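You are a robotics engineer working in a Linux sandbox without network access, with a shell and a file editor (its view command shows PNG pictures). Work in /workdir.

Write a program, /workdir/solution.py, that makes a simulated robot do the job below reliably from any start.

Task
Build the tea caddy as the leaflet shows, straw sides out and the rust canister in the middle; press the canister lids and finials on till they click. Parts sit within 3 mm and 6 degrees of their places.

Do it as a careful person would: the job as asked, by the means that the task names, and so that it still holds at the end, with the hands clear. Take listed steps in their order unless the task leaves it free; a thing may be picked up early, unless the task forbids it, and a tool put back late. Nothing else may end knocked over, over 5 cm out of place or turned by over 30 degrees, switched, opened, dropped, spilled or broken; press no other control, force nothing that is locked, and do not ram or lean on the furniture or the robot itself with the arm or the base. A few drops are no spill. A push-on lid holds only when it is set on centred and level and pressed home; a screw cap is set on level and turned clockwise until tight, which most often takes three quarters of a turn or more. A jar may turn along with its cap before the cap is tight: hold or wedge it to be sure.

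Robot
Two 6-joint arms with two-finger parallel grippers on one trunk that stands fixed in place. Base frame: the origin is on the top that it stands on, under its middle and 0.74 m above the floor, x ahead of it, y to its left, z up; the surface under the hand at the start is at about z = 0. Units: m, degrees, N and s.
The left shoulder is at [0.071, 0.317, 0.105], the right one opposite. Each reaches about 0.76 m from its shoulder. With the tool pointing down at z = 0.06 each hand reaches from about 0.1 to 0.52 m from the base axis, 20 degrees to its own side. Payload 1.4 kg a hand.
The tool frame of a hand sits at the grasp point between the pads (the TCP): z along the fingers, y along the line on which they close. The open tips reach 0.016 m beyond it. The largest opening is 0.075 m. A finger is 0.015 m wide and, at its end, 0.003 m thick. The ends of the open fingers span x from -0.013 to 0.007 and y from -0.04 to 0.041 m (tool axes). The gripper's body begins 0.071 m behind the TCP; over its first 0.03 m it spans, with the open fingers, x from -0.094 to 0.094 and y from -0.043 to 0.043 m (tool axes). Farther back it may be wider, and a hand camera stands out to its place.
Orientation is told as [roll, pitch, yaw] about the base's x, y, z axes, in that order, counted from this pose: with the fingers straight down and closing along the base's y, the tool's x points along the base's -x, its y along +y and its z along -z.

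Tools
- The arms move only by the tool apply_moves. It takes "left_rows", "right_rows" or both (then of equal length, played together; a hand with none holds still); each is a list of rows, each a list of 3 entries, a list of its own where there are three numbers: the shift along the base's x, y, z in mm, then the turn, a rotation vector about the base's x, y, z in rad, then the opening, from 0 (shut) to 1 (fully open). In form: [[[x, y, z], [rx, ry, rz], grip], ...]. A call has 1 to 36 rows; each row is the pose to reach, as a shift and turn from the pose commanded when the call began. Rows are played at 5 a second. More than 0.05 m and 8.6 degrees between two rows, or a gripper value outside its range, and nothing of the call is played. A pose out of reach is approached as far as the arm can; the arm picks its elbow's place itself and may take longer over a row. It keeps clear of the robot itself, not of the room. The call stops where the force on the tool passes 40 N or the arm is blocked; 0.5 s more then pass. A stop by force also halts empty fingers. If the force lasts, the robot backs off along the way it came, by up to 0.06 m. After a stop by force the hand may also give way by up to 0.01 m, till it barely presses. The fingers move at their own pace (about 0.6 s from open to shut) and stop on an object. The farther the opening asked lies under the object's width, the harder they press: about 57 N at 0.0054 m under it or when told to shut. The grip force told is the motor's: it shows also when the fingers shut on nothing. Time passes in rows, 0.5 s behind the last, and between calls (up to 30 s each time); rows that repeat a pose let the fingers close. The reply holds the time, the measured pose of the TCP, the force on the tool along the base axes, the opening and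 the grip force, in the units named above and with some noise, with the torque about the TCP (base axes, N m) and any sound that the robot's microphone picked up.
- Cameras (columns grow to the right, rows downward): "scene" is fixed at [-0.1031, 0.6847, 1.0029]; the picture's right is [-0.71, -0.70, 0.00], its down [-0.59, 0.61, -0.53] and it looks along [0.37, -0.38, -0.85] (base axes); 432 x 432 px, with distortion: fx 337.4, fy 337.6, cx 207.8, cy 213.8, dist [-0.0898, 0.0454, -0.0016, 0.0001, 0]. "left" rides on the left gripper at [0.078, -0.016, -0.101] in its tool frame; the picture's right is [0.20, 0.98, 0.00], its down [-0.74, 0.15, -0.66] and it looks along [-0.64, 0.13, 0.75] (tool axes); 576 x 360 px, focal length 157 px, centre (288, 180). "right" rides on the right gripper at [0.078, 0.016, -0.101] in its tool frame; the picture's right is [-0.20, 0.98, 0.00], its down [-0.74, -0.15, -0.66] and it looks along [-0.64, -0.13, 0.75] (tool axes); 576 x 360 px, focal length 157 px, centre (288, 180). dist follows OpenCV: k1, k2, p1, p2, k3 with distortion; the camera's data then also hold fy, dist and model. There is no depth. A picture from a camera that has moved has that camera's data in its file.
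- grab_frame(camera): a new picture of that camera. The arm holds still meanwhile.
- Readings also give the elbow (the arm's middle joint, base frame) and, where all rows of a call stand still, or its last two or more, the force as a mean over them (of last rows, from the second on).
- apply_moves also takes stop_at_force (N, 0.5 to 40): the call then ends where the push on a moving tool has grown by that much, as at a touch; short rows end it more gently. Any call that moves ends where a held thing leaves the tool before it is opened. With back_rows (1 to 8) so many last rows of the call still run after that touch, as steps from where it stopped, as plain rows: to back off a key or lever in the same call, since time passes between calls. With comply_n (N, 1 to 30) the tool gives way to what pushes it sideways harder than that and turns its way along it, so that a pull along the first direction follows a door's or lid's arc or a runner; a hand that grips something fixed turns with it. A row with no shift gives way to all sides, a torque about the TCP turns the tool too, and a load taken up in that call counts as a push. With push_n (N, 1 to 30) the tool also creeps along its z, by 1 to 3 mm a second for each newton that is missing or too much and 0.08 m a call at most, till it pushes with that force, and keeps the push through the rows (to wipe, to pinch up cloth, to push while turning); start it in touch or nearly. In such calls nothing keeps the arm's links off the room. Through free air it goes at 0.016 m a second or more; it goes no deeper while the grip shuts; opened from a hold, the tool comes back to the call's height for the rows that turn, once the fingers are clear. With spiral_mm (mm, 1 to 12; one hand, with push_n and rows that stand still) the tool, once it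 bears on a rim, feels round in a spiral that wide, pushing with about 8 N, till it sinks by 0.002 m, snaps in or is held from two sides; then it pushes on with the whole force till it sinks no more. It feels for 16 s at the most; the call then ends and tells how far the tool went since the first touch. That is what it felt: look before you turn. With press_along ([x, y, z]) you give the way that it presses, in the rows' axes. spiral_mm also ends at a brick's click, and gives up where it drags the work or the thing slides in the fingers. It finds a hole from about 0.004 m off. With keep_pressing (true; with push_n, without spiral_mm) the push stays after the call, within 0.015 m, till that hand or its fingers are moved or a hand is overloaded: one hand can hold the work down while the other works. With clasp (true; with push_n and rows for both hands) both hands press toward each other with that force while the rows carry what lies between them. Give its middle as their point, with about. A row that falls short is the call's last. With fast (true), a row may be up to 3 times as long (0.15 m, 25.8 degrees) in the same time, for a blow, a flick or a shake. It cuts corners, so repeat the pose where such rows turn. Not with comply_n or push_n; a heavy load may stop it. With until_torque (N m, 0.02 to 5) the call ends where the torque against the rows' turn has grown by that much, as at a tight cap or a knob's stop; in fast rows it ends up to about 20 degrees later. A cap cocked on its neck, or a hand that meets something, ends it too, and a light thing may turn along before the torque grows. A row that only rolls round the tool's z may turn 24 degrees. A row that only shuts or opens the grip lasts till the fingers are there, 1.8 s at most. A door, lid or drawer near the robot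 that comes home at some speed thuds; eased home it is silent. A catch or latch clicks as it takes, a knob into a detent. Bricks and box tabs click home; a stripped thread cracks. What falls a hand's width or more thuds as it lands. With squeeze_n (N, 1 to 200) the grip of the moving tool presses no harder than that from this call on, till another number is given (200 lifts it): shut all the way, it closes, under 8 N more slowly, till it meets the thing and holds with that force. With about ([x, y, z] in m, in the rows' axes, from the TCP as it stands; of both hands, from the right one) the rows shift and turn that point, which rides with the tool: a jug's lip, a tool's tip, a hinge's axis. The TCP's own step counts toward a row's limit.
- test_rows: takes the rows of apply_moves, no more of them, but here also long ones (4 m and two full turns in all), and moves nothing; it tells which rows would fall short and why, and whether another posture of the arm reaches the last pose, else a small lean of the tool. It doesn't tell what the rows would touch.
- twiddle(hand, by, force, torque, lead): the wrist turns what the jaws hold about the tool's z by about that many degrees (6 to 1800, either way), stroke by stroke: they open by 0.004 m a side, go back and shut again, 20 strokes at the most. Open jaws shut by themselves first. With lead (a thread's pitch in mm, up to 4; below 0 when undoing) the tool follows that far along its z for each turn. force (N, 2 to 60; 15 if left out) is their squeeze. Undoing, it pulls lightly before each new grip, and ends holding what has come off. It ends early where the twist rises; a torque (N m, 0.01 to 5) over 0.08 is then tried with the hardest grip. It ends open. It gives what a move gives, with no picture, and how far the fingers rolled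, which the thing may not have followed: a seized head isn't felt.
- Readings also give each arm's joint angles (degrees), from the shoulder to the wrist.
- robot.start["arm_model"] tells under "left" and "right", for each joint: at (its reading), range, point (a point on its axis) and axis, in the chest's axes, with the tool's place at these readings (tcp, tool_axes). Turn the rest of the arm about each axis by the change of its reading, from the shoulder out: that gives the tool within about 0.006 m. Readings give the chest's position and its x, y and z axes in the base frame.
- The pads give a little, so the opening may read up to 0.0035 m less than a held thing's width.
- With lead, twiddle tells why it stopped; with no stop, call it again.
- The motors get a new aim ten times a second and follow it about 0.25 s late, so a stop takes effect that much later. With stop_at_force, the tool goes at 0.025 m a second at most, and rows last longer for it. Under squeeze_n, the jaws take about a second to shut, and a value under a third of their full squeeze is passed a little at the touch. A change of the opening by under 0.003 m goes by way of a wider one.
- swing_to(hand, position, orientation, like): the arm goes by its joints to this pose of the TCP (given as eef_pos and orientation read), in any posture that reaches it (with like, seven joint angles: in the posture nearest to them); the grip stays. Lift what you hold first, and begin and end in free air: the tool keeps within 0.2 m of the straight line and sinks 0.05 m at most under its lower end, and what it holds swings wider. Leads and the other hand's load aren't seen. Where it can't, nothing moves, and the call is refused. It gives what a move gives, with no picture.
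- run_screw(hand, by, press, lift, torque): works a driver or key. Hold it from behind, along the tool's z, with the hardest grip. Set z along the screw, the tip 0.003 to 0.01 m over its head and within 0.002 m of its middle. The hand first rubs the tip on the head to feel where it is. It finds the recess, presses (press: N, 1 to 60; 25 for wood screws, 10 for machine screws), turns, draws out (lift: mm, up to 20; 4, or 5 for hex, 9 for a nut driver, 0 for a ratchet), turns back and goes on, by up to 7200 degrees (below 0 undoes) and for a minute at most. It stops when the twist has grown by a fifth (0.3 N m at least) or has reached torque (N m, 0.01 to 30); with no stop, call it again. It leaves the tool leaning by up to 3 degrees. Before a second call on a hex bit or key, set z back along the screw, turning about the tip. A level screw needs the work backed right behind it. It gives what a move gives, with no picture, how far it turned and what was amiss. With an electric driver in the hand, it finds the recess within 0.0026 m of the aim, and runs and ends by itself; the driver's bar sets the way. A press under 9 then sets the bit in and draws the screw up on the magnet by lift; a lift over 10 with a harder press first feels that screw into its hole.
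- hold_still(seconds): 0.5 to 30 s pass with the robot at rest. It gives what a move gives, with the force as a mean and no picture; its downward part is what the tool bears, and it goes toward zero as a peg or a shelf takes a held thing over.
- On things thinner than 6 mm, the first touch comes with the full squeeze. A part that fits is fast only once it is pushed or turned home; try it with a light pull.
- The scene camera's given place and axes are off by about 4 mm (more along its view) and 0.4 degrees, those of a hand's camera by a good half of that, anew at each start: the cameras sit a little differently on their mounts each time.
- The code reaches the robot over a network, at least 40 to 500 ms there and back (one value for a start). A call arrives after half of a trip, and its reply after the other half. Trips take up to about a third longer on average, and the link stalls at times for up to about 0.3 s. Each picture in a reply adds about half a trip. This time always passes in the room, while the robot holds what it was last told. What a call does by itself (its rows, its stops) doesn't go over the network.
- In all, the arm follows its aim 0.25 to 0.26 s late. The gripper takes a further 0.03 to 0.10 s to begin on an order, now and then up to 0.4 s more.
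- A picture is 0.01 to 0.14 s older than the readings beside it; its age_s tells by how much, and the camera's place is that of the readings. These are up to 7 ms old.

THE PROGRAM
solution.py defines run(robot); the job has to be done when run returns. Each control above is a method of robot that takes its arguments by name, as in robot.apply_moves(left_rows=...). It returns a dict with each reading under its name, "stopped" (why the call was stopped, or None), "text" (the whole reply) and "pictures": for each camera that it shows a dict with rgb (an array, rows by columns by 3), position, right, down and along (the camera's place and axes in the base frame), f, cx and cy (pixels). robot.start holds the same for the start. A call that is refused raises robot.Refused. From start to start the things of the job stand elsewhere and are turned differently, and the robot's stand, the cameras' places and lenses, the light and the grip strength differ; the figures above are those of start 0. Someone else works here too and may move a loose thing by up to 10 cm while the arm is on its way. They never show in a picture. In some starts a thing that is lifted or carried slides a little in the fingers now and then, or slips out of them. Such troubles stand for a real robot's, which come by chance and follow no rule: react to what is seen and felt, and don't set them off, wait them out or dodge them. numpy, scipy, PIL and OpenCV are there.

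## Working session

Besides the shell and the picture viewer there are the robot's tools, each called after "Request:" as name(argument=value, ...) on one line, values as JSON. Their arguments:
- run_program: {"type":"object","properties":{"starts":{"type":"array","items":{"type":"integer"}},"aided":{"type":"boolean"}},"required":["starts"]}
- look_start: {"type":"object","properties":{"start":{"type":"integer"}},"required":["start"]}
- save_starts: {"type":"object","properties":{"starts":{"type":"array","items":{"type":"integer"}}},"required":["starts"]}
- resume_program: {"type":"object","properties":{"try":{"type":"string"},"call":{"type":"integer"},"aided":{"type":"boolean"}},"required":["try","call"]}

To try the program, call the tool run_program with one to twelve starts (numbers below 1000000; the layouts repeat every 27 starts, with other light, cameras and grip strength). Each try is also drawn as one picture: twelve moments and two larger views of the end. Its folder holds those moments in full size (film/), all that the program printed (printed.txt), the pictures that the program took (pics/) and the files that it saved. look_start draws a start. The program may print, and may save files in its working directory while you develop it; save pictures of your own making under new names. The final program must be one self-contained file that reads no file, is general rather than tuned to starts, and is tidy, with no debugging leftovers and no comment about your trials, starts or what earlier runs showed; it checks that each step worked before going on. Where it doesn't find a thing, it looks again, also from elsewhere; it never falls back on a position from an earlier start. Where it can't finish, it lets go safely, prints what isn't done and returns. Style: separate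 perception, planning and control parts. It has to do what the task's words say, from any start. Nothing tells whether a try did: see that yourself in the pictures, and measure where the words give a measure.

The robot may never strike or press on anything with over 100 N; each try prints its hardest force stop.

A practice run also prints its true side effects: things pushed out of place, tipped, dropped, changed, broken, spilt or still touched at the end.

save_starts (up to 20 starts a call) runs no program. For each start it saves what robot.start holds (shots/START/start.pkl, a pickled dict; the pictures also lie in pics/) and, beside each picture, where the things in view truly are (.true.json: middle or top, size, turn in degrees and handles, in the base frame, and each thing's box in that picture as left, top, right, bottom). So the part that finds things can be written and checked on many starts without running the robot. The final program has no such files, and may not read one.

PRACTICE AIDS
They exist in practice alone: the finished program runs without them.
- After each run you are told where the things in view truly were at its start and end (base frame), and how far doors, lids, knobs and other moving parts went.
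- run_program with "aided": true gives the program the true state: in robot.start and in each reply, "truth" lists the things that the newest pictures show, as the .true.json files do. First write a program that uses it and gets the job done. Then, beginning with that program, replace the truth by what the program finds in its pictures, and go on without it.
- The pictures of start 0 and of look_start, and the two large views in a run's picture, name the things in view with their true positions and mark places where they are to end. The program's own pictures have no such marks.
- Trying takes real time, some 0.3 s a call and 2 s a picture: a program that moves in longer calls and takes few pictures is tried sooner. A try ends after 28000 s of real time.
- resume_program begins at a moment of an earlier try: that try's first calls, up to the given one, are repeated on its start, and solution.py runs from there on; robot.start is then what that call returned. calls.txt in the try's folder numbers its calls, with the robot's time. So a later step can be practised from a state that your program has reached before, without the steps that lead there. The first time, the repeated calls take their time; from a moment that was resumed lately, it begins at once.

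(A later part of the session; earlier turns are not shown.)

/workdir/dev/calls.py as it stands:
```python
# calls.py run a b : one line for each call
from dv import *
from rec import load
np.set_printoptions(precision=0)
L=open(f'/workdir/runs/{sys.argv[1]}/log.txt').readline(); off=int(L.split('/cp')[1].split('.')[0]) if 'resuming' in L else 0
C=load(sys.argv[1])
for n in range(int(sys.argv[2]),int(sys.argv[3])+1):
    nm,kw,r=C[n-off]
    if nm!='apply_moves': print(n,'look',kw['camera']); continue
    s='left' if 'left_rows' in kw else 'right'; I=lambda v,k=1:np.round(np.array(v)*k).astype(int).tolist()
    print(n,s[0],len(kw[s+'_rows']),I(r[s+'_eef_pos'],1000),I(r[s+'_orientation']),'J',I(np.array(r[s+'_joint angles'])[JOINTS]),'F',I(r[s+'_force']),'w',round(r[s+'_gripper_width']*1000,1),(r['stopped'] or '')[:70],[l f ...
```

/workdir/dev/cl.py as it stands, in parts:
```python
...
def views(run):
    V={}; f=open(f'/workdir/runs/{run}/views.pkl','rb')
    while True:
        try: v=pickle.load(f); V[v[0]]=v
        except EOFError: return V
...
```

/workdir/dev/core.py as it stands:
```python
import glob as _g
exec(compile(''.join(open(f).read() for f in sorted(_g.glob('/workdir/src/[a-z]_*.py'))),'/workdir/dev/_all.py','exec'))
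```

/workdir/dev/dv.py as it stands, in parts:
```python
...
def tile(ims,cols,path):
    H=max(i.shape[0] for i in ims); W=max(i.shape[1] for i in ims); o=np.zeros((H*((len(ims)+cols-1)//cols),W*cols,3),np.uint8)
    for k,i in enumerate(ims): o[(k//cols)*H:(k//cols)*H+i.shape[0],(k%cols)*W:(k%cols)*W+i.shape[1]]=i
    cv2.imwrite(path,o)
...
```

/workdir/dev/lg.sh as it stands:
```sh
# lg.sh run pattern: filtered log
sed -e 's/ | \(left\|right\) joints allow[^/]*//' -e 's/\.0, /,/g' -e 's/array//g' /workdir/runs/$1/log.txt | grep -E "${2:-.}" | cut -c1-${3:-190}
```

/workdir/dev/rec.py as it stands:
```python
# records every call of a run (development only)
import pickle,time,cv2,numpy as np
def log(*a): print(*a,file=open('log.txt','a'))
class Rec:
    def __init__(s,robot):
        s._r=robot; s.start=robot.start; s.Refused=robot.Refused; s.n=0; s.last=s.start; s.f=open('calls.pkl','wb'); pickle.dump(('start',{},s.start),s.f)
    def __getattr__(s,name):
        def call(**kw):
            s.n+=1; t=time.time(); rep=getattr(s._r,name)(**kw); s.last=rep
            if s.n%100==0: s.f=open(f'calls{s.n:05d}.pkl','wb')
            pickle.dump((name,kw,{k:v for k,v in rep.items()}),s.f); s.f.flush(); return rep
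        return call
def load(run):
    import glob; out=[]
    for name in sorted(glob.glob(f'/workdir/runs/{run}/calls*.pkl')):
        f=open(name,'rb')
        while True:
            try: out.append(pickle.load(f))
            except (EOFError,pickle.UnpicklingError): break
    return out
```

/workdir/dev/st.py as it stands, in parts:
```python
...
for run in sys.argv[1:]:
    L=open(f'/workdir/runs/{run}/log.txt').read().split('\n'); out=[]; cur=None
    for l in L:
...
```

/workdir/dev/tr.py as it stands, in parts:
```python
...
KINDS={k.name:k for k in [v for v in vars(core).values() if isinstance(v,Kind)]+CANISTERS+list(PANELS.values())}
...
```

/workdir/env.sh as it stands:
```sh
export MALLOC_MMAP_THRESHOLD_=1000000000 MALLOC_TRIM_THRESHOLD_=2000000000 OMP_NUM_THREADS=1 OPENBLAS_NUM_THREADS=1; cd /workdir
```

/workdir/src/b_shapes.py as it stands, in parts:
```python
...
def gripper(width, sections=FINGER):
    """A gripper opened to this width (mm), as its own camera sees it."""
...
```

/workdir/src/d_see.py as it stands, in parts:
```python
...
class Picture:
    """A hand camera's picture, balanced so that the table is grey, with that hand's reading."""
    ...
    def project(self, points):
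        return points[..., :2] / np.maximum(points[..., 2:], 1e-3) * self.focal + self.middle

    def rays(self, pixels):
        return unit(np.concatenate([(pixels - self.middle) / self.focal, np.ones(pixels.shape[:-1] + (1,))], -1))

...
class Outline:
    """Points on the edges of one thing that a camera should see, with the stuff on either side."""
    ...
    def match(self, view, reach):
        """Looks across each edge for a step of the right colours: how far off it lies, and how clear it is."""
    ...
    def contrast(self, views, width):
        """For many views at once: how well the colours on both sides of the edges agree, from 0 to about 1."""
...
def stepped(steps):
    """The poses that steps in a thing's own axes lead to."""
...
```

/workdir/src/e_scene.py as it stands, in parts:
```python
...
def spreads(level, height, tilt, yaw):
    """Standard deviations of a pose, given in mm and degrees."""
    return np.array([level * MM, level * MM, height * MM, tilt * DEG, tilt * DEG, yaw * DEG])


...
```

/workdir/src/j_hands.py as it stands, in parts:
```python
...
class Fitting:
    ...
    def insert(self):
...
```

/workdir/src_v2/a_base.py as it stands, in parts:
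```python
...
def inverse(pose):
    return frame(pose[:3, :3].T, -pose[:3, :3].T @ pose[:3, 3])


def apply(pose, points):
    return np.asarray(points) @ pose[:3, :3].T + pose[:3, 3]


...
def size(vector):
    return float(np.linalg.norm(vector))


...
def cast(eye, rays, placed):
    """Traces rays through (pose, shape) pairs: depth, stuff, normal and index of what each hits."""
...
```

```bash
cd /workdir; . ./env.sh; for r in runs/0*; do n=$(grep -c 'slipped?' $r/log.txt 2>/dev/null); s=$(ls $r/calls*.pkl 2>/dev/null | wc -l); sz=$(du -sm $r | cut -f1); echo -n "$(basename $r):$n:$s:${sz}M "; done; echo; df -h /workdir | tail -1; bash dev/lg.sh 019_start56 . 200 | awk '$1>500' | head -70
```

```text
003_start0::0:1M 004_start0::0:13M 005_start1::0:23M 005_start13::0:23M 005_start3::0:23M 006_start13:0:0:5M 007_start13:0:0:24M 008_start0:0:1:11M 008_start18:0:1:9M 008_start2:0:1:11M 008_start21:0:1:11M 008_start5:0:1:10M 008_start9:0:1:10M 009_start0:0:0:269M 010_start0::0:2M 010_start3::0:1M 011_start0::0:2M 012_start0::0:2M 012_start3::0:2M 013_start0:2:1:206M 013_start1:0:1:277M 013_start3:0:1:208M 013_start4:0:1:235M 014_start0:3:0:15M 014_start3:0:0:17M 015_start0:0:1:2M 016_start0:8:0:12M 017_start2:0:0:11M 017_start5:0:0:24M 017_start6:1:0:18M 017_start7:0:0:23M 017_start8:0:1:18M 017_start9:1:0:14M 018_start12:0:1:17M 018_start18:0:1:16M 018_start20:0:1:17M 018_start23:0:1:17M 019_start32:87:10:232M 019_start45:1:3:77M 019_start50:3:9:257M 019_start56:0:6:175M 
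/dev/vda        252G  3.8G   78G   5% /
== checkpoint 26 t=68 cpu=63 real=187
move ('left', 'teal canister', ([337,593,  0.0]), 'to', ([229,181, 18.0]), '', 'cost 0.0 lean 0')
== checkpoint 41 t=134 cpu=70 real=263
move ('left', 'teal canister', ([337,594, -0.0]), 'to', ([229,180, 18.0]), '', 'cost 0.0 lean 0')
== checkpoint 67 t=177 cpu=78 real=347
move ('left', 'rust canister', ([442,621, -0.0]), 'to', ([232,227, 18.0]), '', 'cost 1.4 lean 15')
== checkpoint 91 t=224 cpu=86 real=449
move ('left', 'golden canister', ([561,563,  0.0]), 'to', ([235,274, 18.0]), '', 'cost 5.3 lean 30')
== checkpoint 103 t=250 cpu=92 real=499
move ('left', 'golden canister', ([512,603,  0.0]), 'to', ([235,274, 18.0]), '', 'cost 3.7 lean 25')
== checkpoint 129 t=295 cpu=101 real=603
move ('left', 'canister lid', ([ 205,-225,  -0.0]), 'to', ([229,181, 55.0]), '', 'cost 2.3 lean 20')
== checkpoint 158 t=343 cpu=108 real=686
move ('right', 'canister lid', ([ 341,-245,   0.0]), 'to', ([140, 20,  0.0]), 'relay', 'cost 3.0 lean 0')
== checkpoint 182 t=385 cpu=115 real=765
move ('left', 'canister lid', ([140, 20,  0.0]), 'to', ([234,275, 55.0]), '', 'cost 0.0 lean 0')
== checkpoint 208 t=435 cpu=124 real=880
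move ('right', 'canister lid', ([ 416,-207,  -0.0]), 'to', ([140, 20,  0.0]), 'relay', 'cost 3.0 lean 0')
== checkpoint 234 t=480 cpu=130 real=981
move ('left', 'canister lid', ([142, 20,  0.0]), 'to', ([231,227, 55.0]), '', 'cost 0.0 lean 0')
== checkpoint 259 t=527 cpu=136 real=1089
move ('left', 'post', ([302,663,  0.0]), 'to', ([286,304, 18.0]), '', 'cost 0.6 lean 10')
== checkpoint 287 t=575 cpu=143 real=1186
move ('left', 'post', ([450,546,  0.0]), 'to', ([277,145, 18.0]), '', 'cost 0.6 lean 10')
== checkpoint 318 t=624 cpu=149 real=1302
move ('left', 'post', ([508,266, -0.0]), 'to', ([177,150, 18.0]), '', 'cost 0.7 lean 10')
== checkpoint 361 t=686 cpu=156 real=1447
move ('left', 'post', ([520,462, -0.0]), 'to', ([186,310, 18.0]), '', 'cost 7.8 lean 10')
== checkpoint 391 t=737 cpu=163 real=1562
move ('left', 'long panel', ([289,427,  5.0]), 'to', ([281,224, 18.0]), '', 'cost 1.0 lean 5')
== checkpoint 419 t=788 cpu=171 real=1678
move ('left', 'short panel', ([214,397,  5.0]), 'to', ([226,148, 18.0]), '', 'cost 1.4 lean 5')
== checkpoint 455 t=843 cpu=179 real=1818
move ('left', 'short panel', ([251,412,  5.0]), 'to', ([236,307, 18.0]), '', 'cost 2.1 lean 5')
== checkpoint 483 t=888 cpu=185 real=1918
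move ('left', 'long panel', ([326,441,  4.0]), 'to', ([181,231, 18.0]), '', 'cost 2.5 lean 5')
503 entry2    err [-0.3  0.2 -0.5  0.3  0.3  0.0] F [1 0 0] w 4.1
504 down 59.5 err [-0.1 -0.3 -4.9 -0.0 -0.1  0.1] F [ 2 -1  2] w 4.1
505 down 3    err [ 1.0 -0.0  4.0  0.2  0.2 -0.1] F [ 1 -2  3] w 4.1
506 down -2   err [ 0.4 -0.7  0.4 -0.2 -0.1  0.0] F [ 0 -1  1] w 4.1
507 press 0   err [ 0.2 -0.5  0.2 -0.1  0.0 -0.0] F [-1  1 -1] w 4.1
508 seated    err [ 0.1 -0.5  0.1 -0.1  0.2  0.0] F [-1  1 -1] w 4.1 seen True 0.83/0.41/0/n94 in [ 3.5 -0.0 41.6] sd [0.2 0.4 0.7] pl True miss post,rust canister,teal canister
509 opened    err [0.0 0.0 0.0 0.0 0.0 0.0] F [1 0 0] w 12.1
511 left      err [0.0 0.0 0.0 0.0 0.0 0.0] F [ 0  1 -2] w 12.1 seen True 0.78/0.37/1/n110 miss post,teal canister
511 off seat [ 0.1 -0.0 -0.0 -0.5 -1.1 -0.0]
== checkpoint 511 t=932 cpu=191 real=2020
move ('left', 'collar', ([259,-47, -1.0]), 'to', ([231,228, 78.0]), '', 'cost 0.5 lean 5')
514 above     err [0.0 0.0 0.0 0.0 0.0 0.0] F [-1  2 -2] w 40.1 seen True 0.98/0.83/1/n330
516 take      err [-0.2 -1.5 -0.8 -0.2  0.2  0.1] F [ 3 -4  0] w 40.1 seen True 0.94/0.82/1/n395
518 take0     err [ 1.5 -1.1  1.8 -0.3 -0.1 -0.0] F [0 0 0] w 40.1 seen True 0.92/0.82/1/n454
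520 gripped   err [ 0.7 -0.2  0.1 -0.1  0.0 -0.0] F [1 0 1] w 25.1
523 lifted    err [0.0 0.0 0.0 0.0 0.0 0.0] F [-2  0 -2] w 25.1 seen True 0.81/0.71/0/n392 in [  0.3 -51.1  18.4] sd [0.3 0.4 0.4] pl None
525 above     err [0.0 0.0 0.0 0.0 0.0 0.0] F [ 1 -1  0] w 25.1 seen True 0.87/0.74/0/n311 in [  0.4 -51.1  18.3] sd [0.2 0.3 0.4] pl False miss plinth,canister lid,canister lid,rust canister
528 shifted? plinth False
528 shifted? plinth False
528 TROUBLE the plinth is not where it was
535 found again plinth at [231.3 227.4   0.7] from [231.1 227.5]
537 above     err [0.0 0.0 0.0 0.0 0.0 0.0] F [ 1 -1  0] w 25.1 seen True 0.86/0.69/0/n306 in [  0.3 -51.2  18.4] sd [0.2 0.3 0.3] pl True miss canister lid,canister lid,rust canister
540 shifted? plinth False
540 shifted? plinth False
540 TROUBLE the plinth is not where it was
547 found again plinth at [231.7 228.4   0.0] from [231.0 227.5]
549 shifted? plinth False
549 shifted? plinth False
549 TROUBLE the plinth is not where it was
556 found again plinth at [231.8 228.1   0.0] from [231.0 227.0]
558 shifted? plinth False
558 shifted? plinth False
558 TROUBLE the plinth is not where it was
565 found again plinth at [231.4 227.2   0.2] from [231.1 227.5]
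```

```bash
cd /workdir; . ./env.sh; bash dev/lg.sh 019_start56 . 200 | tail -12; python dev/calls.py 019_start56 565 575 | cut -c1-330; cat dev/ov.py dev/pv.py; ls runs/019_start56 runs/019_start56/film; cat runs/019_start56/calls.txt | sed -n '566,575p' | cut -c1-200
```

```text
556 found again plinth at [231.8 228.1   0.0] from [231.0 227.0]
558 shifted? plinth False
558 shifted? plinth False
558 TROUBLE the plinth is not where it was
565 found again plinth at [231.4 227.2   0.2] from [231.1 227.5]
567 shifted? plinth False
567 shifted? plinth False
567 TROUBLE the plinth is not where it was
569 halted stopped in row 21 (left hand): the held thing left the tool; the commanded pose is now the measured one False
569 TROUBLE the collar is not where it was
GAVE UP dev guard
undone ['collar', 'finials', 'sunburst lid']
565 look left
566 l 11 [279, 241, 131] [-2, -2, -92] J [24, -6, 108, 79, 88, -69] F [0, 0, -1] w 25.1  
567 look left
568 l 2 [279, 240, 152] [-2, -2, -93] J [24, -5, 103, 83, 88, -69] F [-3, 3, -5] w 25.1  
569 l 21 [236, 332, 142] [-6, -10, 41] J [-17, -23, 118, 73, 88, 23] F [0, 0, -2] w 0.0 stopped in row 21 (left hand): the held thing left the tool; the comma 
570 l 2 [234, 331, 167] [-6, -10, 41] J [-17, -22, 112, 78, 88, 24] F [-1, 0, -2] w 0.0  
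571 l 10 [131, 505, 262] [0, -35, 70] J [-71, -26, 95, 75, 90, 0] F [2, -1, 1] w 0.0  
# ov.py run n n n ... : tile overlays
from dv import *
import glob
run=sys.argv[1]; ims=[]
for a in sys.argv[2:]:
    if 'start' in a: run=a; continue
    ims.append(cv2.imread(f'/workdir/runs/{run}/ov/{int(a):04d}.jpg'))
tile([cv2.resize(i,(520,520),interpolation=cv2.INTER_AREA) for i in ims if i is not None],3,'/workdir/v/a.png')
# pv.py run n n ... : raw pictures of calls, and the hand's path
from dv import *
from rec import load
C=load(sys.argv[1]); off=int(open(f'/workdir/runs/{sys.argv[1]}/log.txt').readline().split('/cp')[1].split('.')[0]) if 'resuming' in open(f'/workdir/runs/{sys.argv[1]}/log.txt').readline() else 0
ims=[]
for n in map(int,sys.argv[2:]):
    im=[*C[n-off][2]['pictures'].values()][0]['rgb'][::-1,::-1,::-1]; im=np.ascontiguousarray(((im/255.)**.75*255).astype(np.uint8)); cv2.putText(im,str(n),(3,14),0,.5,(0,255,255),1); ims.append(im)
tile(ims,3,'/workdir/v/a.png')
runs/019_start56:
calls.pkl
calls.txt
calls00100.pkl
calls00200.pkl
calls00300.pkl
calls00400.pkl
calls00500.pkl
cp103.key
cp103.pkl
cp129.key
cp129.pkl
cp158.key
cp158.pkl
cp182.key
cp182.pkl
cp208.key
cp208.pkl
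cp234.key
cp234.pkl
cp259.key
cp259.pkl
cp26.key
cp26.pkl
cp287.key
cp287.pkl
cp318.key
cp318.pkl
cp361.key
cp361.pkl
cp391.key
cp391.pkl
cp41.key
cp41.pkl
cp419.key
cp419.pkl
cp455.key
cp455.pkl
cp483.key
cp483.pkl
cp511.key
cp511.pkl
cp67.key
cp67.pkl
cp91.key
cp91.pkl
film
film.png
log.txt
ov
pics
printed.txt
solution.py
views.pkl

runs/019_start56/film:
00_0s.png
01_34s.png
02_107s.png
03_141s.png
04_214s.png
05_275s.png
06_381s.png
07_474s.png
08_652s.png
09_812s.png
10_1065s.png
11_1156s.png
566 1143.2 s apply_moves
567 1143.6 s grab_frame
568 1145.8 s apply_moves
569 1151.8 s apply_moves
570 1153.1 s apply_moves
571 1156.1 s apply_movesTraceback (most recent call last):
  File "/workdir/dev/calls.py", line 8, in <module>
    nm,kw,r=C[n-off]
            ~^^^^^^^
IndexError: list index out of range
```

```bash
cd /workdir; . ./env.sh; python - <<'E'
import sys; sys.path.insert(0,'dev')
from dv import *
import inspect, dv
print(inspect.getsource(dv))
E
python dev/pv.py 019_start56 525 528 540 549 565 567; cp v/a.png v/b.png; python dev/ov.py 019_start56 523 525 537
```

```text
# development helpers
import sys; sys.path.insert(0,'/workdir/dev')
from core import *
import pickle,time
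np.set_printoptions(linewidth=220,suppress=True,precision=2)
def tile(ims,cols,path):
    H=max(i.shape[0] for i in ims); W=max(i.shape[1] for i in ims); o=np.zeros((H*((len(ims)+cols-1)//cols),W*cols,3),np.uint8)
    for k,i in enumerate(ims): o[(k//cols)*H:(k//cols)*H+i.shape[0],(k%cols)*W:(k%cols)*W+i.shape[1]]=i
    cv2.imwrite(path,o)
def overlay(scene,pic,scale=2,around=None,half=40,things=None,label=''):
    im=np.clip((pic.image[...,::-1]/255.)**0.7*255,0,255).astype(np.uint8)
    im=cv2.resize(im,None,fx=scale,fy=scale,interpolation=cv2.INTER_CUBIC); lens=inverse(pic.hand.camera.pose)
    for t in things or scene.bodies(pic):
        try: o=scene.outline(pic,t)
        except Exception as e: continue
        if not len(o): continue
        off,cl=o.match(lens@t.pose,1.5)
        for uv,c,f in zip(pic.project(apply(lens@t.pose,o.points)),cl,off):
            p=((uv+.5)*scale-.5).round().astype(int)
            cv2.rectangle(im,tuple(p),tuple(p+(1 if scale>3 else 0)),(0,255,0) if c>0.15 and abs(f)<.9 else (255,0,255),-1)
    if around is not None:
        u,v=pic.project(apply(lens,around)).astype(int); u=np.clip(u,half,576-half); v=np.clip(v,half,360-half); im=im[(v-half)*scale:(v+half)*scale,(u-half)*scale:(u+half)*scale]
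    im=np.ascontiguousarray(im[::-1,::-1]); cv2.putText(im,label,(3,14),0,.45,(0,255,255),1); return im
def fake_reply(e,side):
    return {side+'_orientation':Rotation.from_matrix(e['R']@FINGERS_DOWN).as_euler('xyz',degrees=True),side+'_eef_pos':e['p'],side+'_gripper_width':e['w']}
def truth_pose(t): return upright(*t['centre'][:2],t['foot_top_z'][0],t['yaw']*DEG)
```

View /workdir/v/b.png

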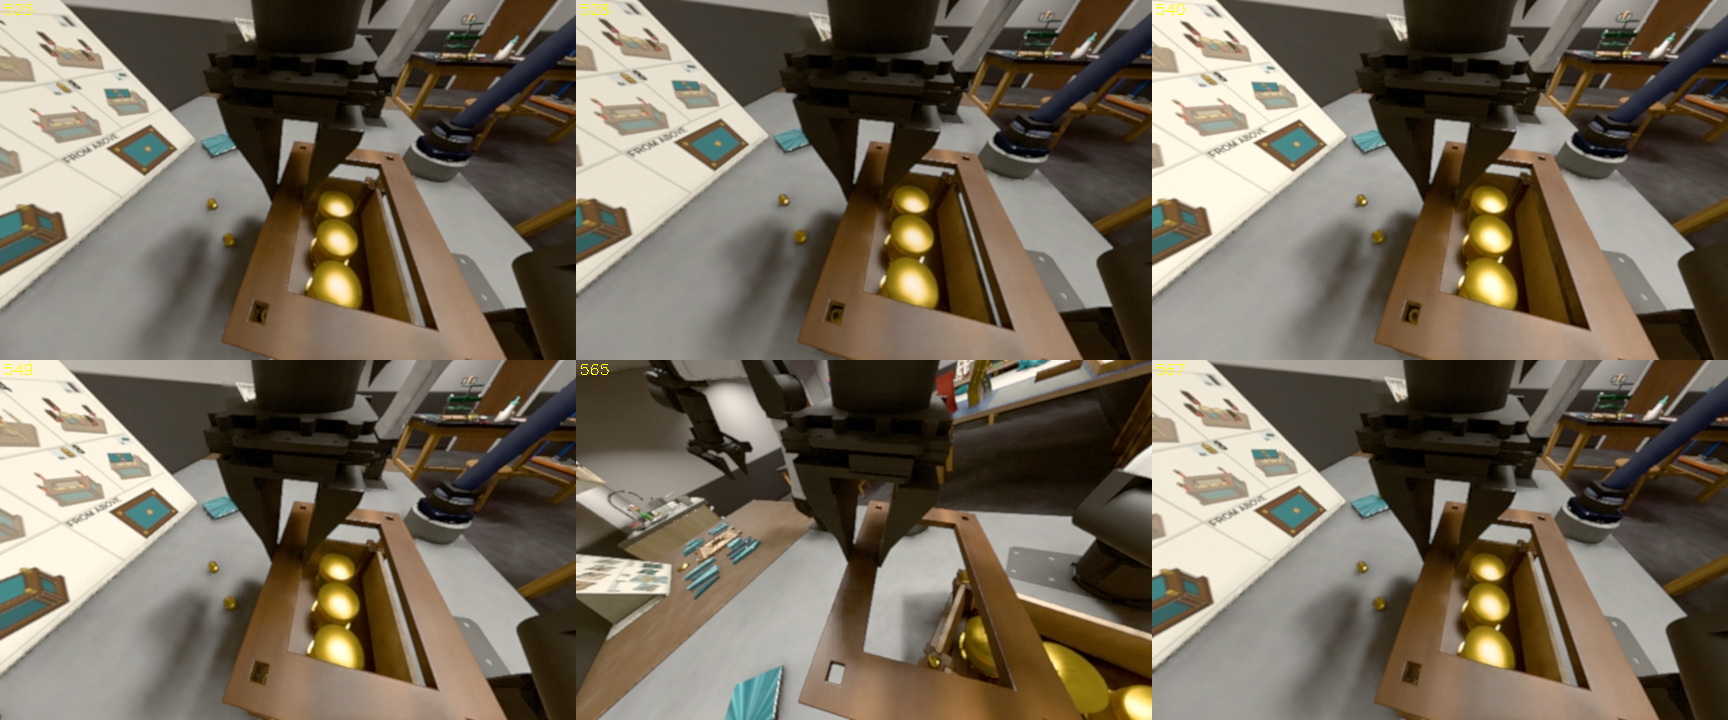

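View /workdir/v/a.png

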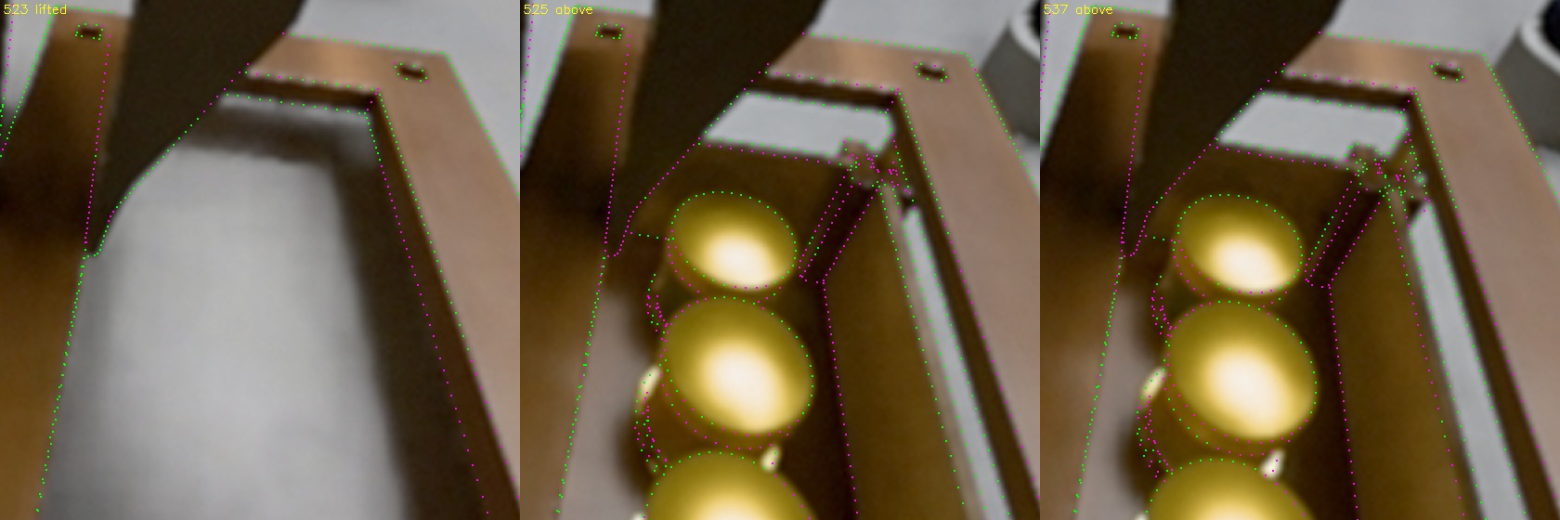

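```bash
cd /workdir; . ./env.sh; for r in 013_start0 014_start0 016_start0 017_start6 017_start9 019_start45 019_start50; do echo "## $r"; sed -e 's/\.0, /,/g' -e 's/array//g' runs/$r/log.txt | awk '/^move/{m=$0} /lifted/{l=$0} /slipped\?/{if(m!=pm){print m; print l}; pm=m; print; f=1; next} f{print; f=0}' | cut -c1-170 | head -14; done
# in-hand drift between 'lifted' and 'seated' over all logs
python - <<'E'
import glob,re,numpy as np
for f in sorted(glob.glob('/workdir/runs/01[3-9]*/log.txt')):
    out=[]; a=None
    for l in open(f):
        if l.startswith('move'): name=l.split("'")[3] if "'" in l else ''
        m=re.search(r' in \[([^\]]*)\]',l)
        if m:
            v=np.array(m.group(1).split(),float)
            if 'lifted' in l: a=v
            elif 'seated' in l and a is not None and np.linalg.norm(v-a)>1.5: out.append(f"{name}@{l.split()[0]}:{(v-a).round(1)}")
    if out: print(f.split('/')[3],*out)
E
```

```text
## 013_start0
move ('left', 'golden canister', ([456,643,  1.0]), 'to', ([287,234, 18.0]), '', 'cost 1.3 lean 15')
88 lifted    err [0.0 0.0 0.0 0.0 0.0 0.0] F [-6 -3 -2] w 39.1 seen True 0.67/0.48/0/n91 in [-5.3 -0.0 24.4] sd [0.5 0.5 0.6] pl True miss post
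93 slipped? True
93 entry     err [-3.5  1.9  1.4  2.4  5.5 -0.4] F [ 2 -1  0] w 39.1 seen True 0.74/0.38/3/n76 in [-1.2  0.0 23.9] sd [0.4 0.3 0.8] pl True miss rust canister
103 slipped? True
103 entry     err [ 3.9 -1.4 -0.1 -2.3 -4.7 -0.5] F [-1  1 -1] w 39.1 seen True 0.72/0.42/2/n83 in [-5.6  0.1 23.9] sd [0.5 0.3 0.9] pl True miss teal canister,rust canis
## 014_start0
move ('left', 'golden canister', ([457,641,  0.0]), 'to', ([286,233, 18.0]), '', 'cost 1.3 lean 15')
87 lifted    err [0.0 0.0 0.0 0.0 0.0 0.0] F [-5 -3 -1] w 38.8 seen True 0.79/0.50/1/n90 in [-6.8  0.0 26.3] sd [0.4 0.4 0.6] pl True miss post
92 slipped? True
92 entry     err [-3.5  1.5  0.9  2.5  6.0 -0.0] F [-2  0  0] w 38.8 seen True 0.75/0.34/4/n88 in [-3.2  0.1 25.9] sd [0.4 0.3 0.8] pl True miss teal canister,rust canist
99 slipped? True
99 entry     err [-4.6  1.9 -0.9  4.0  8.7 -0.0] F [ 0 -1 -1] w 38.8 seen True 0.71/0.37/7/n86 in [ 1.3  0.1 25.9] sd [0.4 0.3 0.7] pl True miss teal canister
107 slipped? True
107 entry     err [ 7.7 -4.0 -1.3 -3.2 -6.3  0.1] F [3 0 0] w 38.8 seen True 0.59/0.42/10/n68 in [-6.1  0.2 28.3] sd [0.6 0.3 0.7] pl True
## 016_start0
move ('left', 'long panel', ([268,489,  5.0]), 'to', ([350,259, 18.0]), '', 'cost 0.2 lean 5')
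414 lifted    err [0.0 0.0 0.0 0.0 0.0 0.0] F [ 0 -2 -1] w 3.9 seen True 0.98/0.93/3/n96 in [ 3.6 -0.3 57.2] sd [0.5 0.6 0.4] pl None
416 slipped? False
416 slipped? False
416 above     err [0.0 0.0 0.0 0.0 0.0 0.0] F [-1  0 -1] w 3.9 seen False 0.61/0.05/0/n95 in [ 3.6 -0.3 57.2] sd [0.9 0.5 0.9] pl True miss canister lid,post,long panel
419 slipped? False
419 slipped? False
419 entry     err [-0.4  0.3 -0.3  0.1  0.1 -0.3] F [ 5 -1  2] w 3.9 seen False 0.62/0.03/0/n99 in [ 3.6 -0.3 57.2] sd [0.9 0.5 0.9] pl True miss canister lid,long panel
move ('left', 'short panel', ([190,472,  5.0]), 'to', ([402,180, 18.0]), '', 'cost 2.2 lean 5')
463 lifted    err [0.0 0.0 0.0 0.0 0.0 0.0] F [ 1  0 -1] w 4.0 seen True 0.73/0.62/1/n67 in [-3.6 -0.1 57.0] sd [0.4 0.6 0.5] pl None
465 slipped? False
465 slipped? False
465 above     err [0.0 0.0 0.0 0.0 0.0 0.0] F [-1  0 -1] w 4.0 seen False 0.56/0.17/0/n59 in [-3.6 -0.1 57.0] sd [0.5 0.9 0.9] pl True miss canister lid,teal canister,sho
468 slipped? False
## 017_start6
move ('left', 'post', ([271,511,  0.0]), 'to', ([266,131, 18.0]), '', 'cost 0.1 lean 5')
479 lifted    err [0.0 0.0 0.0 0.0 0.0 0.0] F [ 0  0 -1] w 23.1 seen True 0.74/0.70/9/n167 in [ 4.8 -0.4 44.9] sd [0.4 0.4 0.4] pl None
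481 slipped? True
481 above     err [0.0 0.0 0.0 0.0 0.0 0.0] F [ 1 -1  0] w 23.1 seen True 0.69/0.49/1/n121 in [ 4.1 -0.3 49.1] sd [0.8 0.3 0.8] pl True
## 017_start9
move ('left', 'golden canister', ([258,640, -1.0]), 'to', ([303,278, 18.0]), '', 'cost 0.1 lean 0')
86 lifted    err [0.0 0.0 0.0 0.0 0.0 0.0] F [ 0  1 -1] w 39.0 seen True 0.78/0.70/1/n101 in [ 0.7 -0.1 28.1] sd [0.5 0.5 0.6] pl None
91 slipped? True
91 entry     err [-3.0 -4.9 -3.5 -7.4  8.1 -0.1] F [1 0 1] w 38.9 seen True 0.68/0.52/9/n72 in [ 5.2 -0.1 33.8] sd [0.5 0.5 0.9] pl True
## 019_start45
move ('left', 'rust canister', ([674,532,  0.0]), 'to', ([320,440,  0.0]), 'relay', 'cost 9.4 lean 50')
111 lifted    err [0.0 0.0 0.0 0.0 0.0 0.0] F [6 2 0] w 39.1 seen True 0.64/0.59/10/n147 in [20.8  0.0 20.6] sd [0.8 0.7 0.8] pl None
113 slipped? True
113 above     err [0.0 0.0 0.0 0.0 0.0 0.0] F [-1  2  1] w 38.4 seen True 0.73/0.69/10/n215 in [29.3  0.3 28.1] sd [0.6 0.4 0.3] pl None miss short panel
## 019_start50
move ('left', 'post', ([381,419,  1.0]), 'to', ([412,146, 18.0]), '', 'cost 0.8 lean 10')
530 lifted    err [0.0 0.0 0.0 0.0 0.0 0.0] F [ 0  0 -1] w 23.4 seen True 0.83/0.72/0/n139 in [ 6.6 -0.2 45.7] sd [0.5 0.3 0.4] pl None
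545 slipped? False
545 slipped? False
545 shifted? plinth False
554 slipped? True
554 above     err [0.0 0.0 0.0 0.0 0.0 0.0] F [ 6 -3  3] w 23.4 seen True 0.89/0.85/7/n131 in [-1.2 -0.3 48.2] sd [0.7 0.3 0.7] pl True
013_start3 rust canister@74:[-1.   0.   1.4]
014_start0 golden canister@114:[1.  0.2 2.3]
014_start3 canister lid@414:[ 0.9 -0.1 -1.5]
017_start2 post@250:[0.3 0.  2.3]
017_start5 canister lid@773:[ 1.2 -0.3 -1. ] canister lid@1010:[ 1.2 -0.2 -1.2]
017_start6 rust canister@76:[ 2.8 -0.1  3.9] post@492:[-0.8  0.1  4.3]
017_start9 golden canister@143:[ 4.6 -0.1  5.6] canister lid@222:[-0.4 -0.1 -1.5] canister lid@1009:[ 0.9  0.1 -1.3]
019_start32 rust canister@368:[12.2  0.3 -4.6] rust canister@553:[ 1.6 -0.3  1.4]
019_start45 teal canister@71:[ 13.2   0.3 -10.4] rust canister@120:[8.3 0.5 7.9]
019_start50 post@561:[-7.6 -0.1  5. ]
```

```bash
cd /workdir; . ./env.sh; cat > dev/vw.py <<'E'
# recorded looks of a run with the poses believed at the time
from dv import *
import tr,core
from rec import load
core.trace=lambda *a:None
NAMES='TABLE DARK WOOD HOLE BRASS TEAL RUST GOLD PALE BOARD PAPER BACK'.split()
class FH: grey=np.full(3,1/3); reading=None
def views(run):
    C=load(run); f=open(f'/workdir/runs/{run}/views.pkl','rb'); out=[]; h=FH()
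    first=open(f'/workdir/runs/{run}/log.txt').readline(); off=int(first.split('/cp')[1].split('.')[0]) if 'resuming' in first else 0
    tags={int(l.split()[0]):l.split()[1] for l in open(f'/workdir/runs/{run}/log.txt') if ' seen ' in l}
    for nm,kw,rep in C[:30]:
        if nm=='grab_frame' and kw['camera']=='left': h.grey=Picture(rep['pictures']['left'],h).grey
    greys={'left':h.grey,'right':np.full(3,1/3)}
    while True:
        try: n,side,camera,hp,w,things=pickle.load(f)
        except EOFError: break
        if n-off>=len(C): break
        h.grey=greys[side]; p=Picture(C[n-off][2]['pictures'][side],h); greys[side]=p.grey; p.camera=camera; p.n=n; p.tag=tags.get(n); p.hp=hp; p.w=w; p.side=side
        p.things=[(tr.KINDS[k],pose,held) for k,pose,held in things]
        p.placed=[(pose,k.shape) for k,pose,_ in p.things]+[(hp,gripper(w/MM))]
        p.held=next((i for i,t in enumerate(p.things) if t[2]),None)
        yield p
def draw(p,o,pose,scale=6,half=45,label=''):
    im=np.clip((p.image[...,::-1]/255.)**0.7*255,0,255).astype(np.uint8); im=cv2.resize(im,None,fx=scale,fy=scale,interpolation=cv2.INTER_CUBIC); view=inverse(p.camera)@pose
    off,cl=o.match(view,1.5); U=p.project(apply(view,o.points))
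    for uv,c,f,b in zip(U,cl,off,o.bold):
        q=((uv+.5)*scale-.5).round().astype(int); cv2.rectangle(im,tuple(q),tuple(q+1+int(b)),(0,255,0) if c>0.15 and abs(f)<.9 else (255,0,255),-1)
    u,v=U.mean(0).astype(int); u=np.clip(u,half,576-half); v=np.clip(v,half,360-half); im=np.ascontiguousarray(im[(v-half)*scale:(v+half)*scale,(u-half)*scale:(u+half)*scale][::-1,::-1]); cv2.putText(im,label,(3,14),0,.5,(0,255,255),1); return im
E
python - <<'E'
import sys; sys.path.insert(0,'dev')
from vw import *
V={p.n:p for p in views('019_start32') if p.n<160}
ref=V[66]; loc=inverse(ref.camera)@ref.things[ref.held][1]; ims=[]
for n in (64,66,69,76,150,153):
    p=V[n]; pl=list(p.placed); pose=p.camera@loc; pl[p.held]=(pose,pl[p.held][1]); o=Outline(p,p.camera,pl,p.held)
    step,info,share=o.fit(loc,np.diag(spreads(.4,.4,.5,.5)**2),np.zeros(6),[1.5]*3,1.); c=o.contrast((loc@stepped(step))[None],2)[0]
    off,cl=o.match(loc,1.5); ok=(cl>.15)&(abs(off)<.9); d={}
    for a,b,k in zip(*np.sort(o.stuffs,0),ok): d.setdefault(NAMES[a]+'-'+NAMES[b],[]).append(k)
    print(n,'%.2f %.2f'%(share,c),{k:f'{sum(v)}/{len(v)}' for k,v in d.items()})
    ims.append(draw(p,o,pose,label=str(n)))
tile(ims,3,'v/a.png')
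E
```

```text
64 0.74 0.48 {'TABLE-RUST': '26/26', 'TABLE-BRASS': '46/53', 'BRASS-RUST': '38/60', 'DARK-RUST': '6/13', 'RUST-RUST': '0/20', 'DARK-BRASS': '10/12', 'BRASS-BRASS': '41/83'}
66 0.67 0.51 {'WOOD-RUST': '4/20', 'WOOD-BRASS': '0/5', 'BRASS-BRASS': '43/93', 'BRASS-RUST': '49/66', 'DARK-RUST': '2/13', 'RUST-RUST': '0/20', 'DARK-BRASS': '9/12', 'TABLE-BRASS': '37/38'}
69 0.40 0.29 {'WOOD-RUST': '4/12', 'WOOD-BRASS': '0/18', 'BRASS-BRASS': '51/109', 'BRASS-RUST': '42/74', 'DARK-RUST': '0/13', 'RUST-RUST': '0/20', 'DARK-BRASS': '2/12', 'BRASS-TEAL': '3/9'}
76 0.35 0.26 {'WOOD-RUST': '10/18', 'WOOD-BRASS': '6/21', 'BRASS-RUST': '26/68', 'DARK-RUST': '0/13', 'RUST-RUST': '0/20', 'DARK-BRASS': '4/12', 'BRASS-BRASS': '62/106', 'BRASS-TEAL': '4/9'}
150 0.62 0.53 {'WOOD-RUST': '1/21', 'WOOD-BRASS': '0/6', 'BRASS-BRASS': '37/92', 'BRASS-RUST': '45/65', 'DARK-RUST': '1/13', 'RUST-RUST': '0/20', 'DARK-BRASS': '9/13', 'TABLE-BRASS': '36/37'}
153 0.38 0.32 {'WOOD-RUST': '9/12', 'WOOD-BRASS': '0/17', 'BRASS-BRASS': '50/109', 'BRASS-RUST': '43/74', 'DARK-RUST': '0/13', 'RUST-RUST': '0/20', 'DARK-BRASS': '2/13', 'BRASS-TEAL': '3/9'}
```

View /workdir/v/a.png

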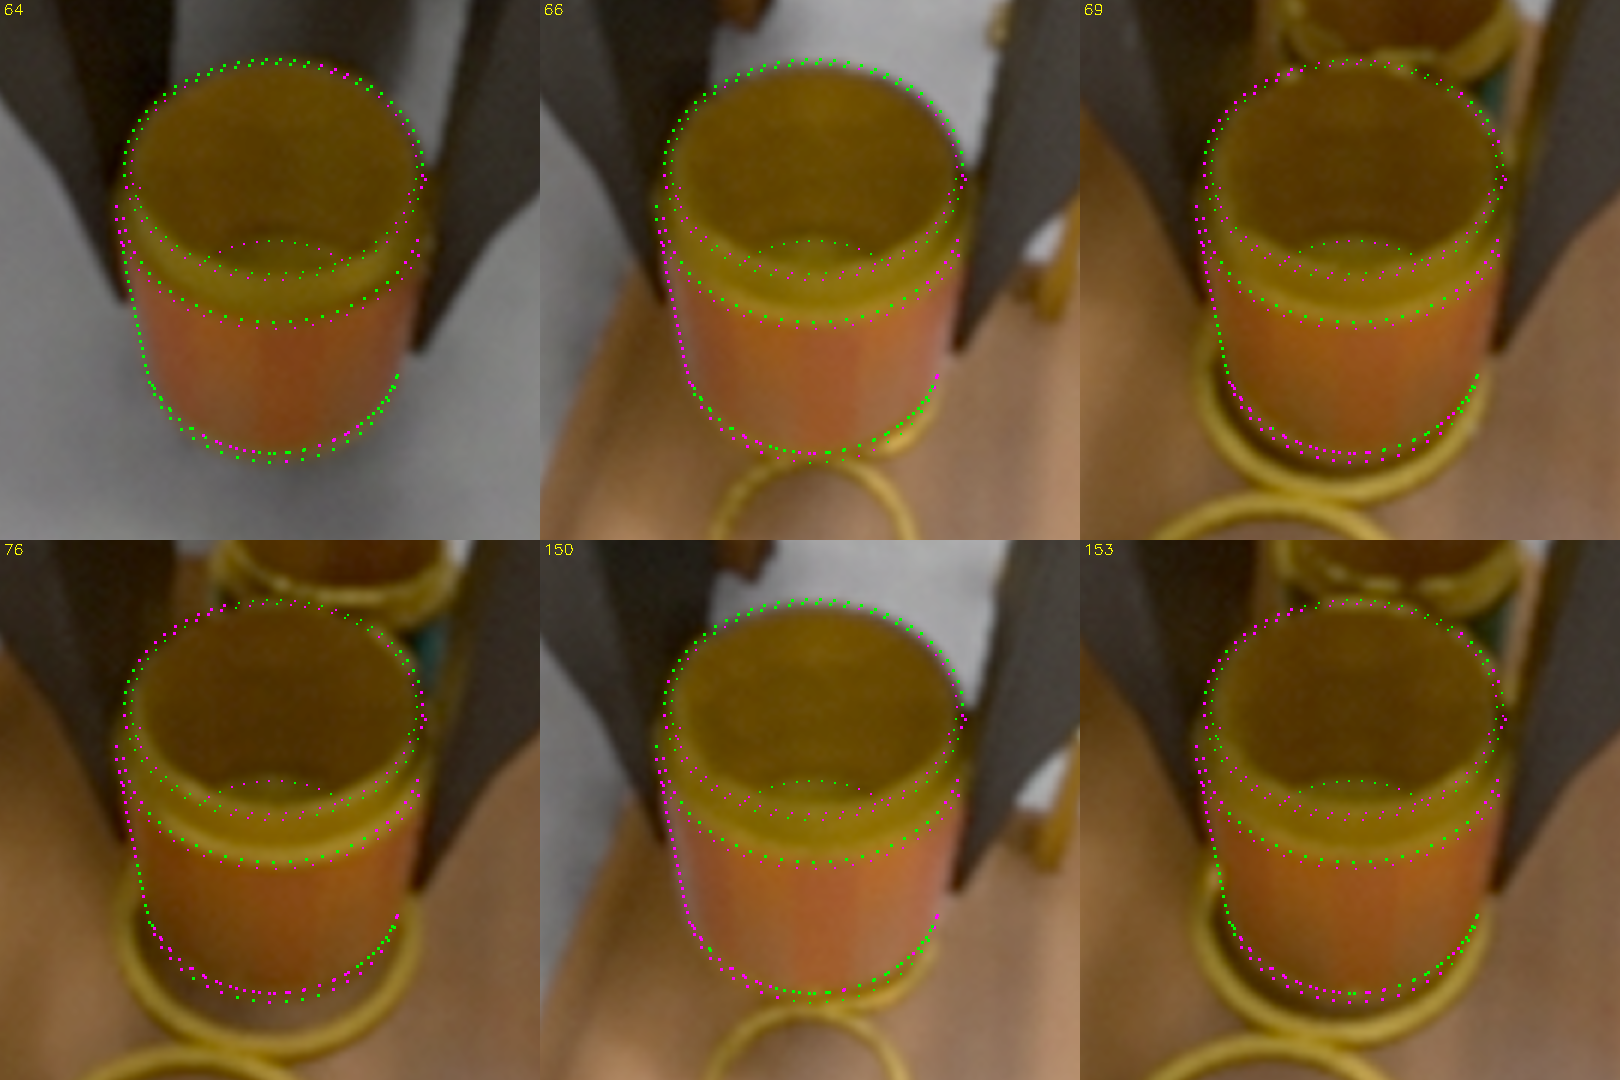

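```bash
cd /workdir; . ./env.sh; cat > dev/t20.py <<'E'
from vw import *
def feat(p,w):
    t=cv2.GaussianBlur(p.tint*np.float32([1,1,w]),(0,0),1.0); return np.dstack([cv2.Sobel(t,-1,1,0),cv2.Sobel(t,-1,0,1)])
def mask(p,er):
    pose,shape=p.placed[p.held]; g=np.stack(np.meshgrid(np.arange(576),np.arange(360)),-1).astype(float)
    own=cast(p.camera[:3,3],p.rays(g).reshape(-1,3)@p.camera[:3,:3].T,[p.placed[p.held],p.placed[-1]])[3].reshape(360,576)==0
    return cv2.erode(own.astype(np.uint8),np.ones((er,er)))>0
def ncc(a,b): return (a*b).sum()/np.sqrt((a*a).sum()*(b*b).sum()+1e-9)
rows=[]
for run in sys.argv[1:]:
    prev=None
    for p in views(run):
        if p.held is None: prev=None; continue
        if p.tag=='lifted': m=mask(p,5); prev=None
        if prev is not None and p.tag in('above','entry') and m.sum()>10:
            lens=inverse(p.camera); c=apply(p.placed[p.held][0],p.placed[p.held][1].centre); d=p.project(apply(lens,c-(0,0,.003)))-p.project(apply(lens,c))
            r=[]
            for w in (1,2.5):
                A,B=feat(prev,w),feat(p,w); sh=lambda d:cv2.warpAffine(B[...,:3],np.float32([[1,0,d[0]],[0,1,d[1]]]),(576,360)),
                S=lambda d:np.dstack([cv2.warpAffine(np.ascontiguousarray(B[...,k:k+3]),np.float32([[1,0,d[0]],[0,1,d[1]]]),(576,360)) for k in (0,3)])
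                r+=[ncc(A[m],B[m]),ncc(A[m],S(d)[m]),ncc(A[m],S(-d)[m])]
            rows.append((run,p.n,p.things[p.held][0].name,p.tag,m.sum(),size(d),*r))
        prev=p
pickle.dump(rows,open('/tmp/t20_%s.pkl'%sys.argv[1],'wb'))
E
(python dev/t20.py 019_start32 013_start0 013_start3 019_start45 & python dev/t20.py 019_start50 019_start56 013_start1 013_start4; wait); python - <<'E'
import pickle,numpy as np
np.set_printoptions(precision=2,suppress=True,linewidth=200)
R=pickle.load(open('/tmp/t20_019_start32.pkl','rb'))+pickle.load(open('/tmp/t20_019_start50.pkl','rb'))
for k in sorted({r[2] for r in R}):
  for tag in ('above','entry'):
    a=np.array([r[4:] for r in R if r[2]==k and r[3]==tag])
    if len(a): print(f'{k:16s} {tag} n={len(a):3d} px {np.median(a[:,0]):5.0f} d {np.median(a[:,1]):.1f}',*[f'| same {np.percentile(a[:,i],[0,10,50])} shifted {np.percentile(a[:,i+1],[50,90,100])} margin {np.percentile(a[:,i]-np.maximum(a[:,i+1],a[:,i+2]),[0,10,50])}' for i in (2,)], np.percentile(a[:,5]-np.maximum(a[:,6],a[:,7]),[0,10,50]))
print([r for r in R if r[0]=='019_start45' and r[1] in(113,)])
E
```

```text
canister lid     above n= 21 px  1376 d 2.3 | same [0.17 0.55 0.72] shifted [0.43 0.64 0.75] margin [-0.07 -0.03  0.22] [-0.03 -0.01  0.18]
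canister lid     entry n= 11 px  1383 d 2.0 | same [0.81 0.82 0.93] shifted [0.79 0.82 0.88] margin [0.04 0.09 0.16] [0.06 0.08 0.17]
collar           above n=  3 px 23669 d 2.3 | same [0.63 0.66 0.78] shifted [0.44 0.47 0.48] margin [0.24 0.26 0.34] [0.24 0.26 0.35]
finial           above n=  5 px   178 d 2.5 | same [0.56 0.56 0.59] shifted [0.25 0.46 0.5 ] margin [0.22 0.23 0.25] [0.21 0.21 0.24]
finial           entry n=  1 px   164 d 2.3 | same [0.98 0.98 0.98] shifted [0.51 0.51 0.51] margin [0.36 0.36 0.36] [0.37 0.37 0.37]
golden canister  above n=  8 px  2409 d 2.1 | same [0.18 0.34 0.66] shifted [0.35 0.48 0.53] margin [0.05 0.08 0.18] [0.04 0.11 0.19]
golden canister  entry n=  8 px  2410 d 2.2 | same [0.65 0.67 0.76] shifted [0.41 0.51 0.54] margin [0.19 0.24 0.38] [0.27 0.27 0.39]
long panel       above n=  4 px  1390 d 1.9 | same [0.51 0.51 0.52] shifted [0.48 0.67 0.74] margin [0.01 0.01 0.02] [0.01 0.01 0.02]
long panel       entry n=  4 px  1390 d 1.9 | same [0.64 0.65 0.79] shifted [0.74 0.88 0.91] margin [-0.01  0.    0.05] [0.01 0.02 0.04]
post             above n= 17 px  1435 d 2.7 | same [0.29 0.41 0.68] shifted [0.32 0.47 0.71] margin [-0.26 -0.07  0.31] [-0.32 -0.1   0.36]
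post             entry n=  7 px  1433 d 2.6 | same [0.84 0.86 0.91] shifted [0.48 0.65 0.67] margin [0.09 0.18 0.45] [0.08 0.18 0.39]
rust canister    above n= 19 px  2404 d 2.5 | same [0.07 0.65 0.83] shifted [0.43 0.59 0.67] margin [0.01 0.12 0.26] [0.01 0.07 0.27]
rust canister    entry n= 70 px  2359 d 2.5 | same [0.66 0.72 0.95] shifted [0.46 0.56 0.62] margin [0.13 0.16 0.38] [0.11 0.17 0.43]
short panel      above n=  4 px   428 d 1.4 | same [0.04 0.05 0.42] shifted [0.39 0.87 0.93] margin [-0.01 -0.01 -0.  ] [-0.01 -0.    0.01]
short panel      entry n=  5 px   440 d 1.8 | same [0.36 0.5  0.85] shifted [0.82 0.91 0.96] margin [-0.04 -0.03  0.01] [-0.    0.    0.01]
sunburst lid     above n=  1 px 13066 d 2.7 | same [0.9 0.9 0.9] shifted [0.7 0.7 0.7] margin [0.2 0.2 0.2] [0.31 0.31 0.31]
teal canister    above n=  8 px  2368 d 2.0 | same [0.67 0.73 0.87] shifted [0.55 0.63 0.64] margin [-0.17  0.02  0.19] [-0.2   0.01  0.18]
teal canister    entry n=  8 px  2368 d 2.0 | same [0.91 0.92 0.97] shifted [0.62 0.67 0.69] margin [0.23 0.25 0.29] [0.23 0.26 0.3 ]
[('019_start45', 113, 'rust canister', 'above', np.int64(2491), 3.6769820710351233, np.float32(0.06576019), np.float32(0.05580146), np.float32(0.03654126), np.float32(0.124173895), np.float32(0.103875436), np.float32(0.11419532))]
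```

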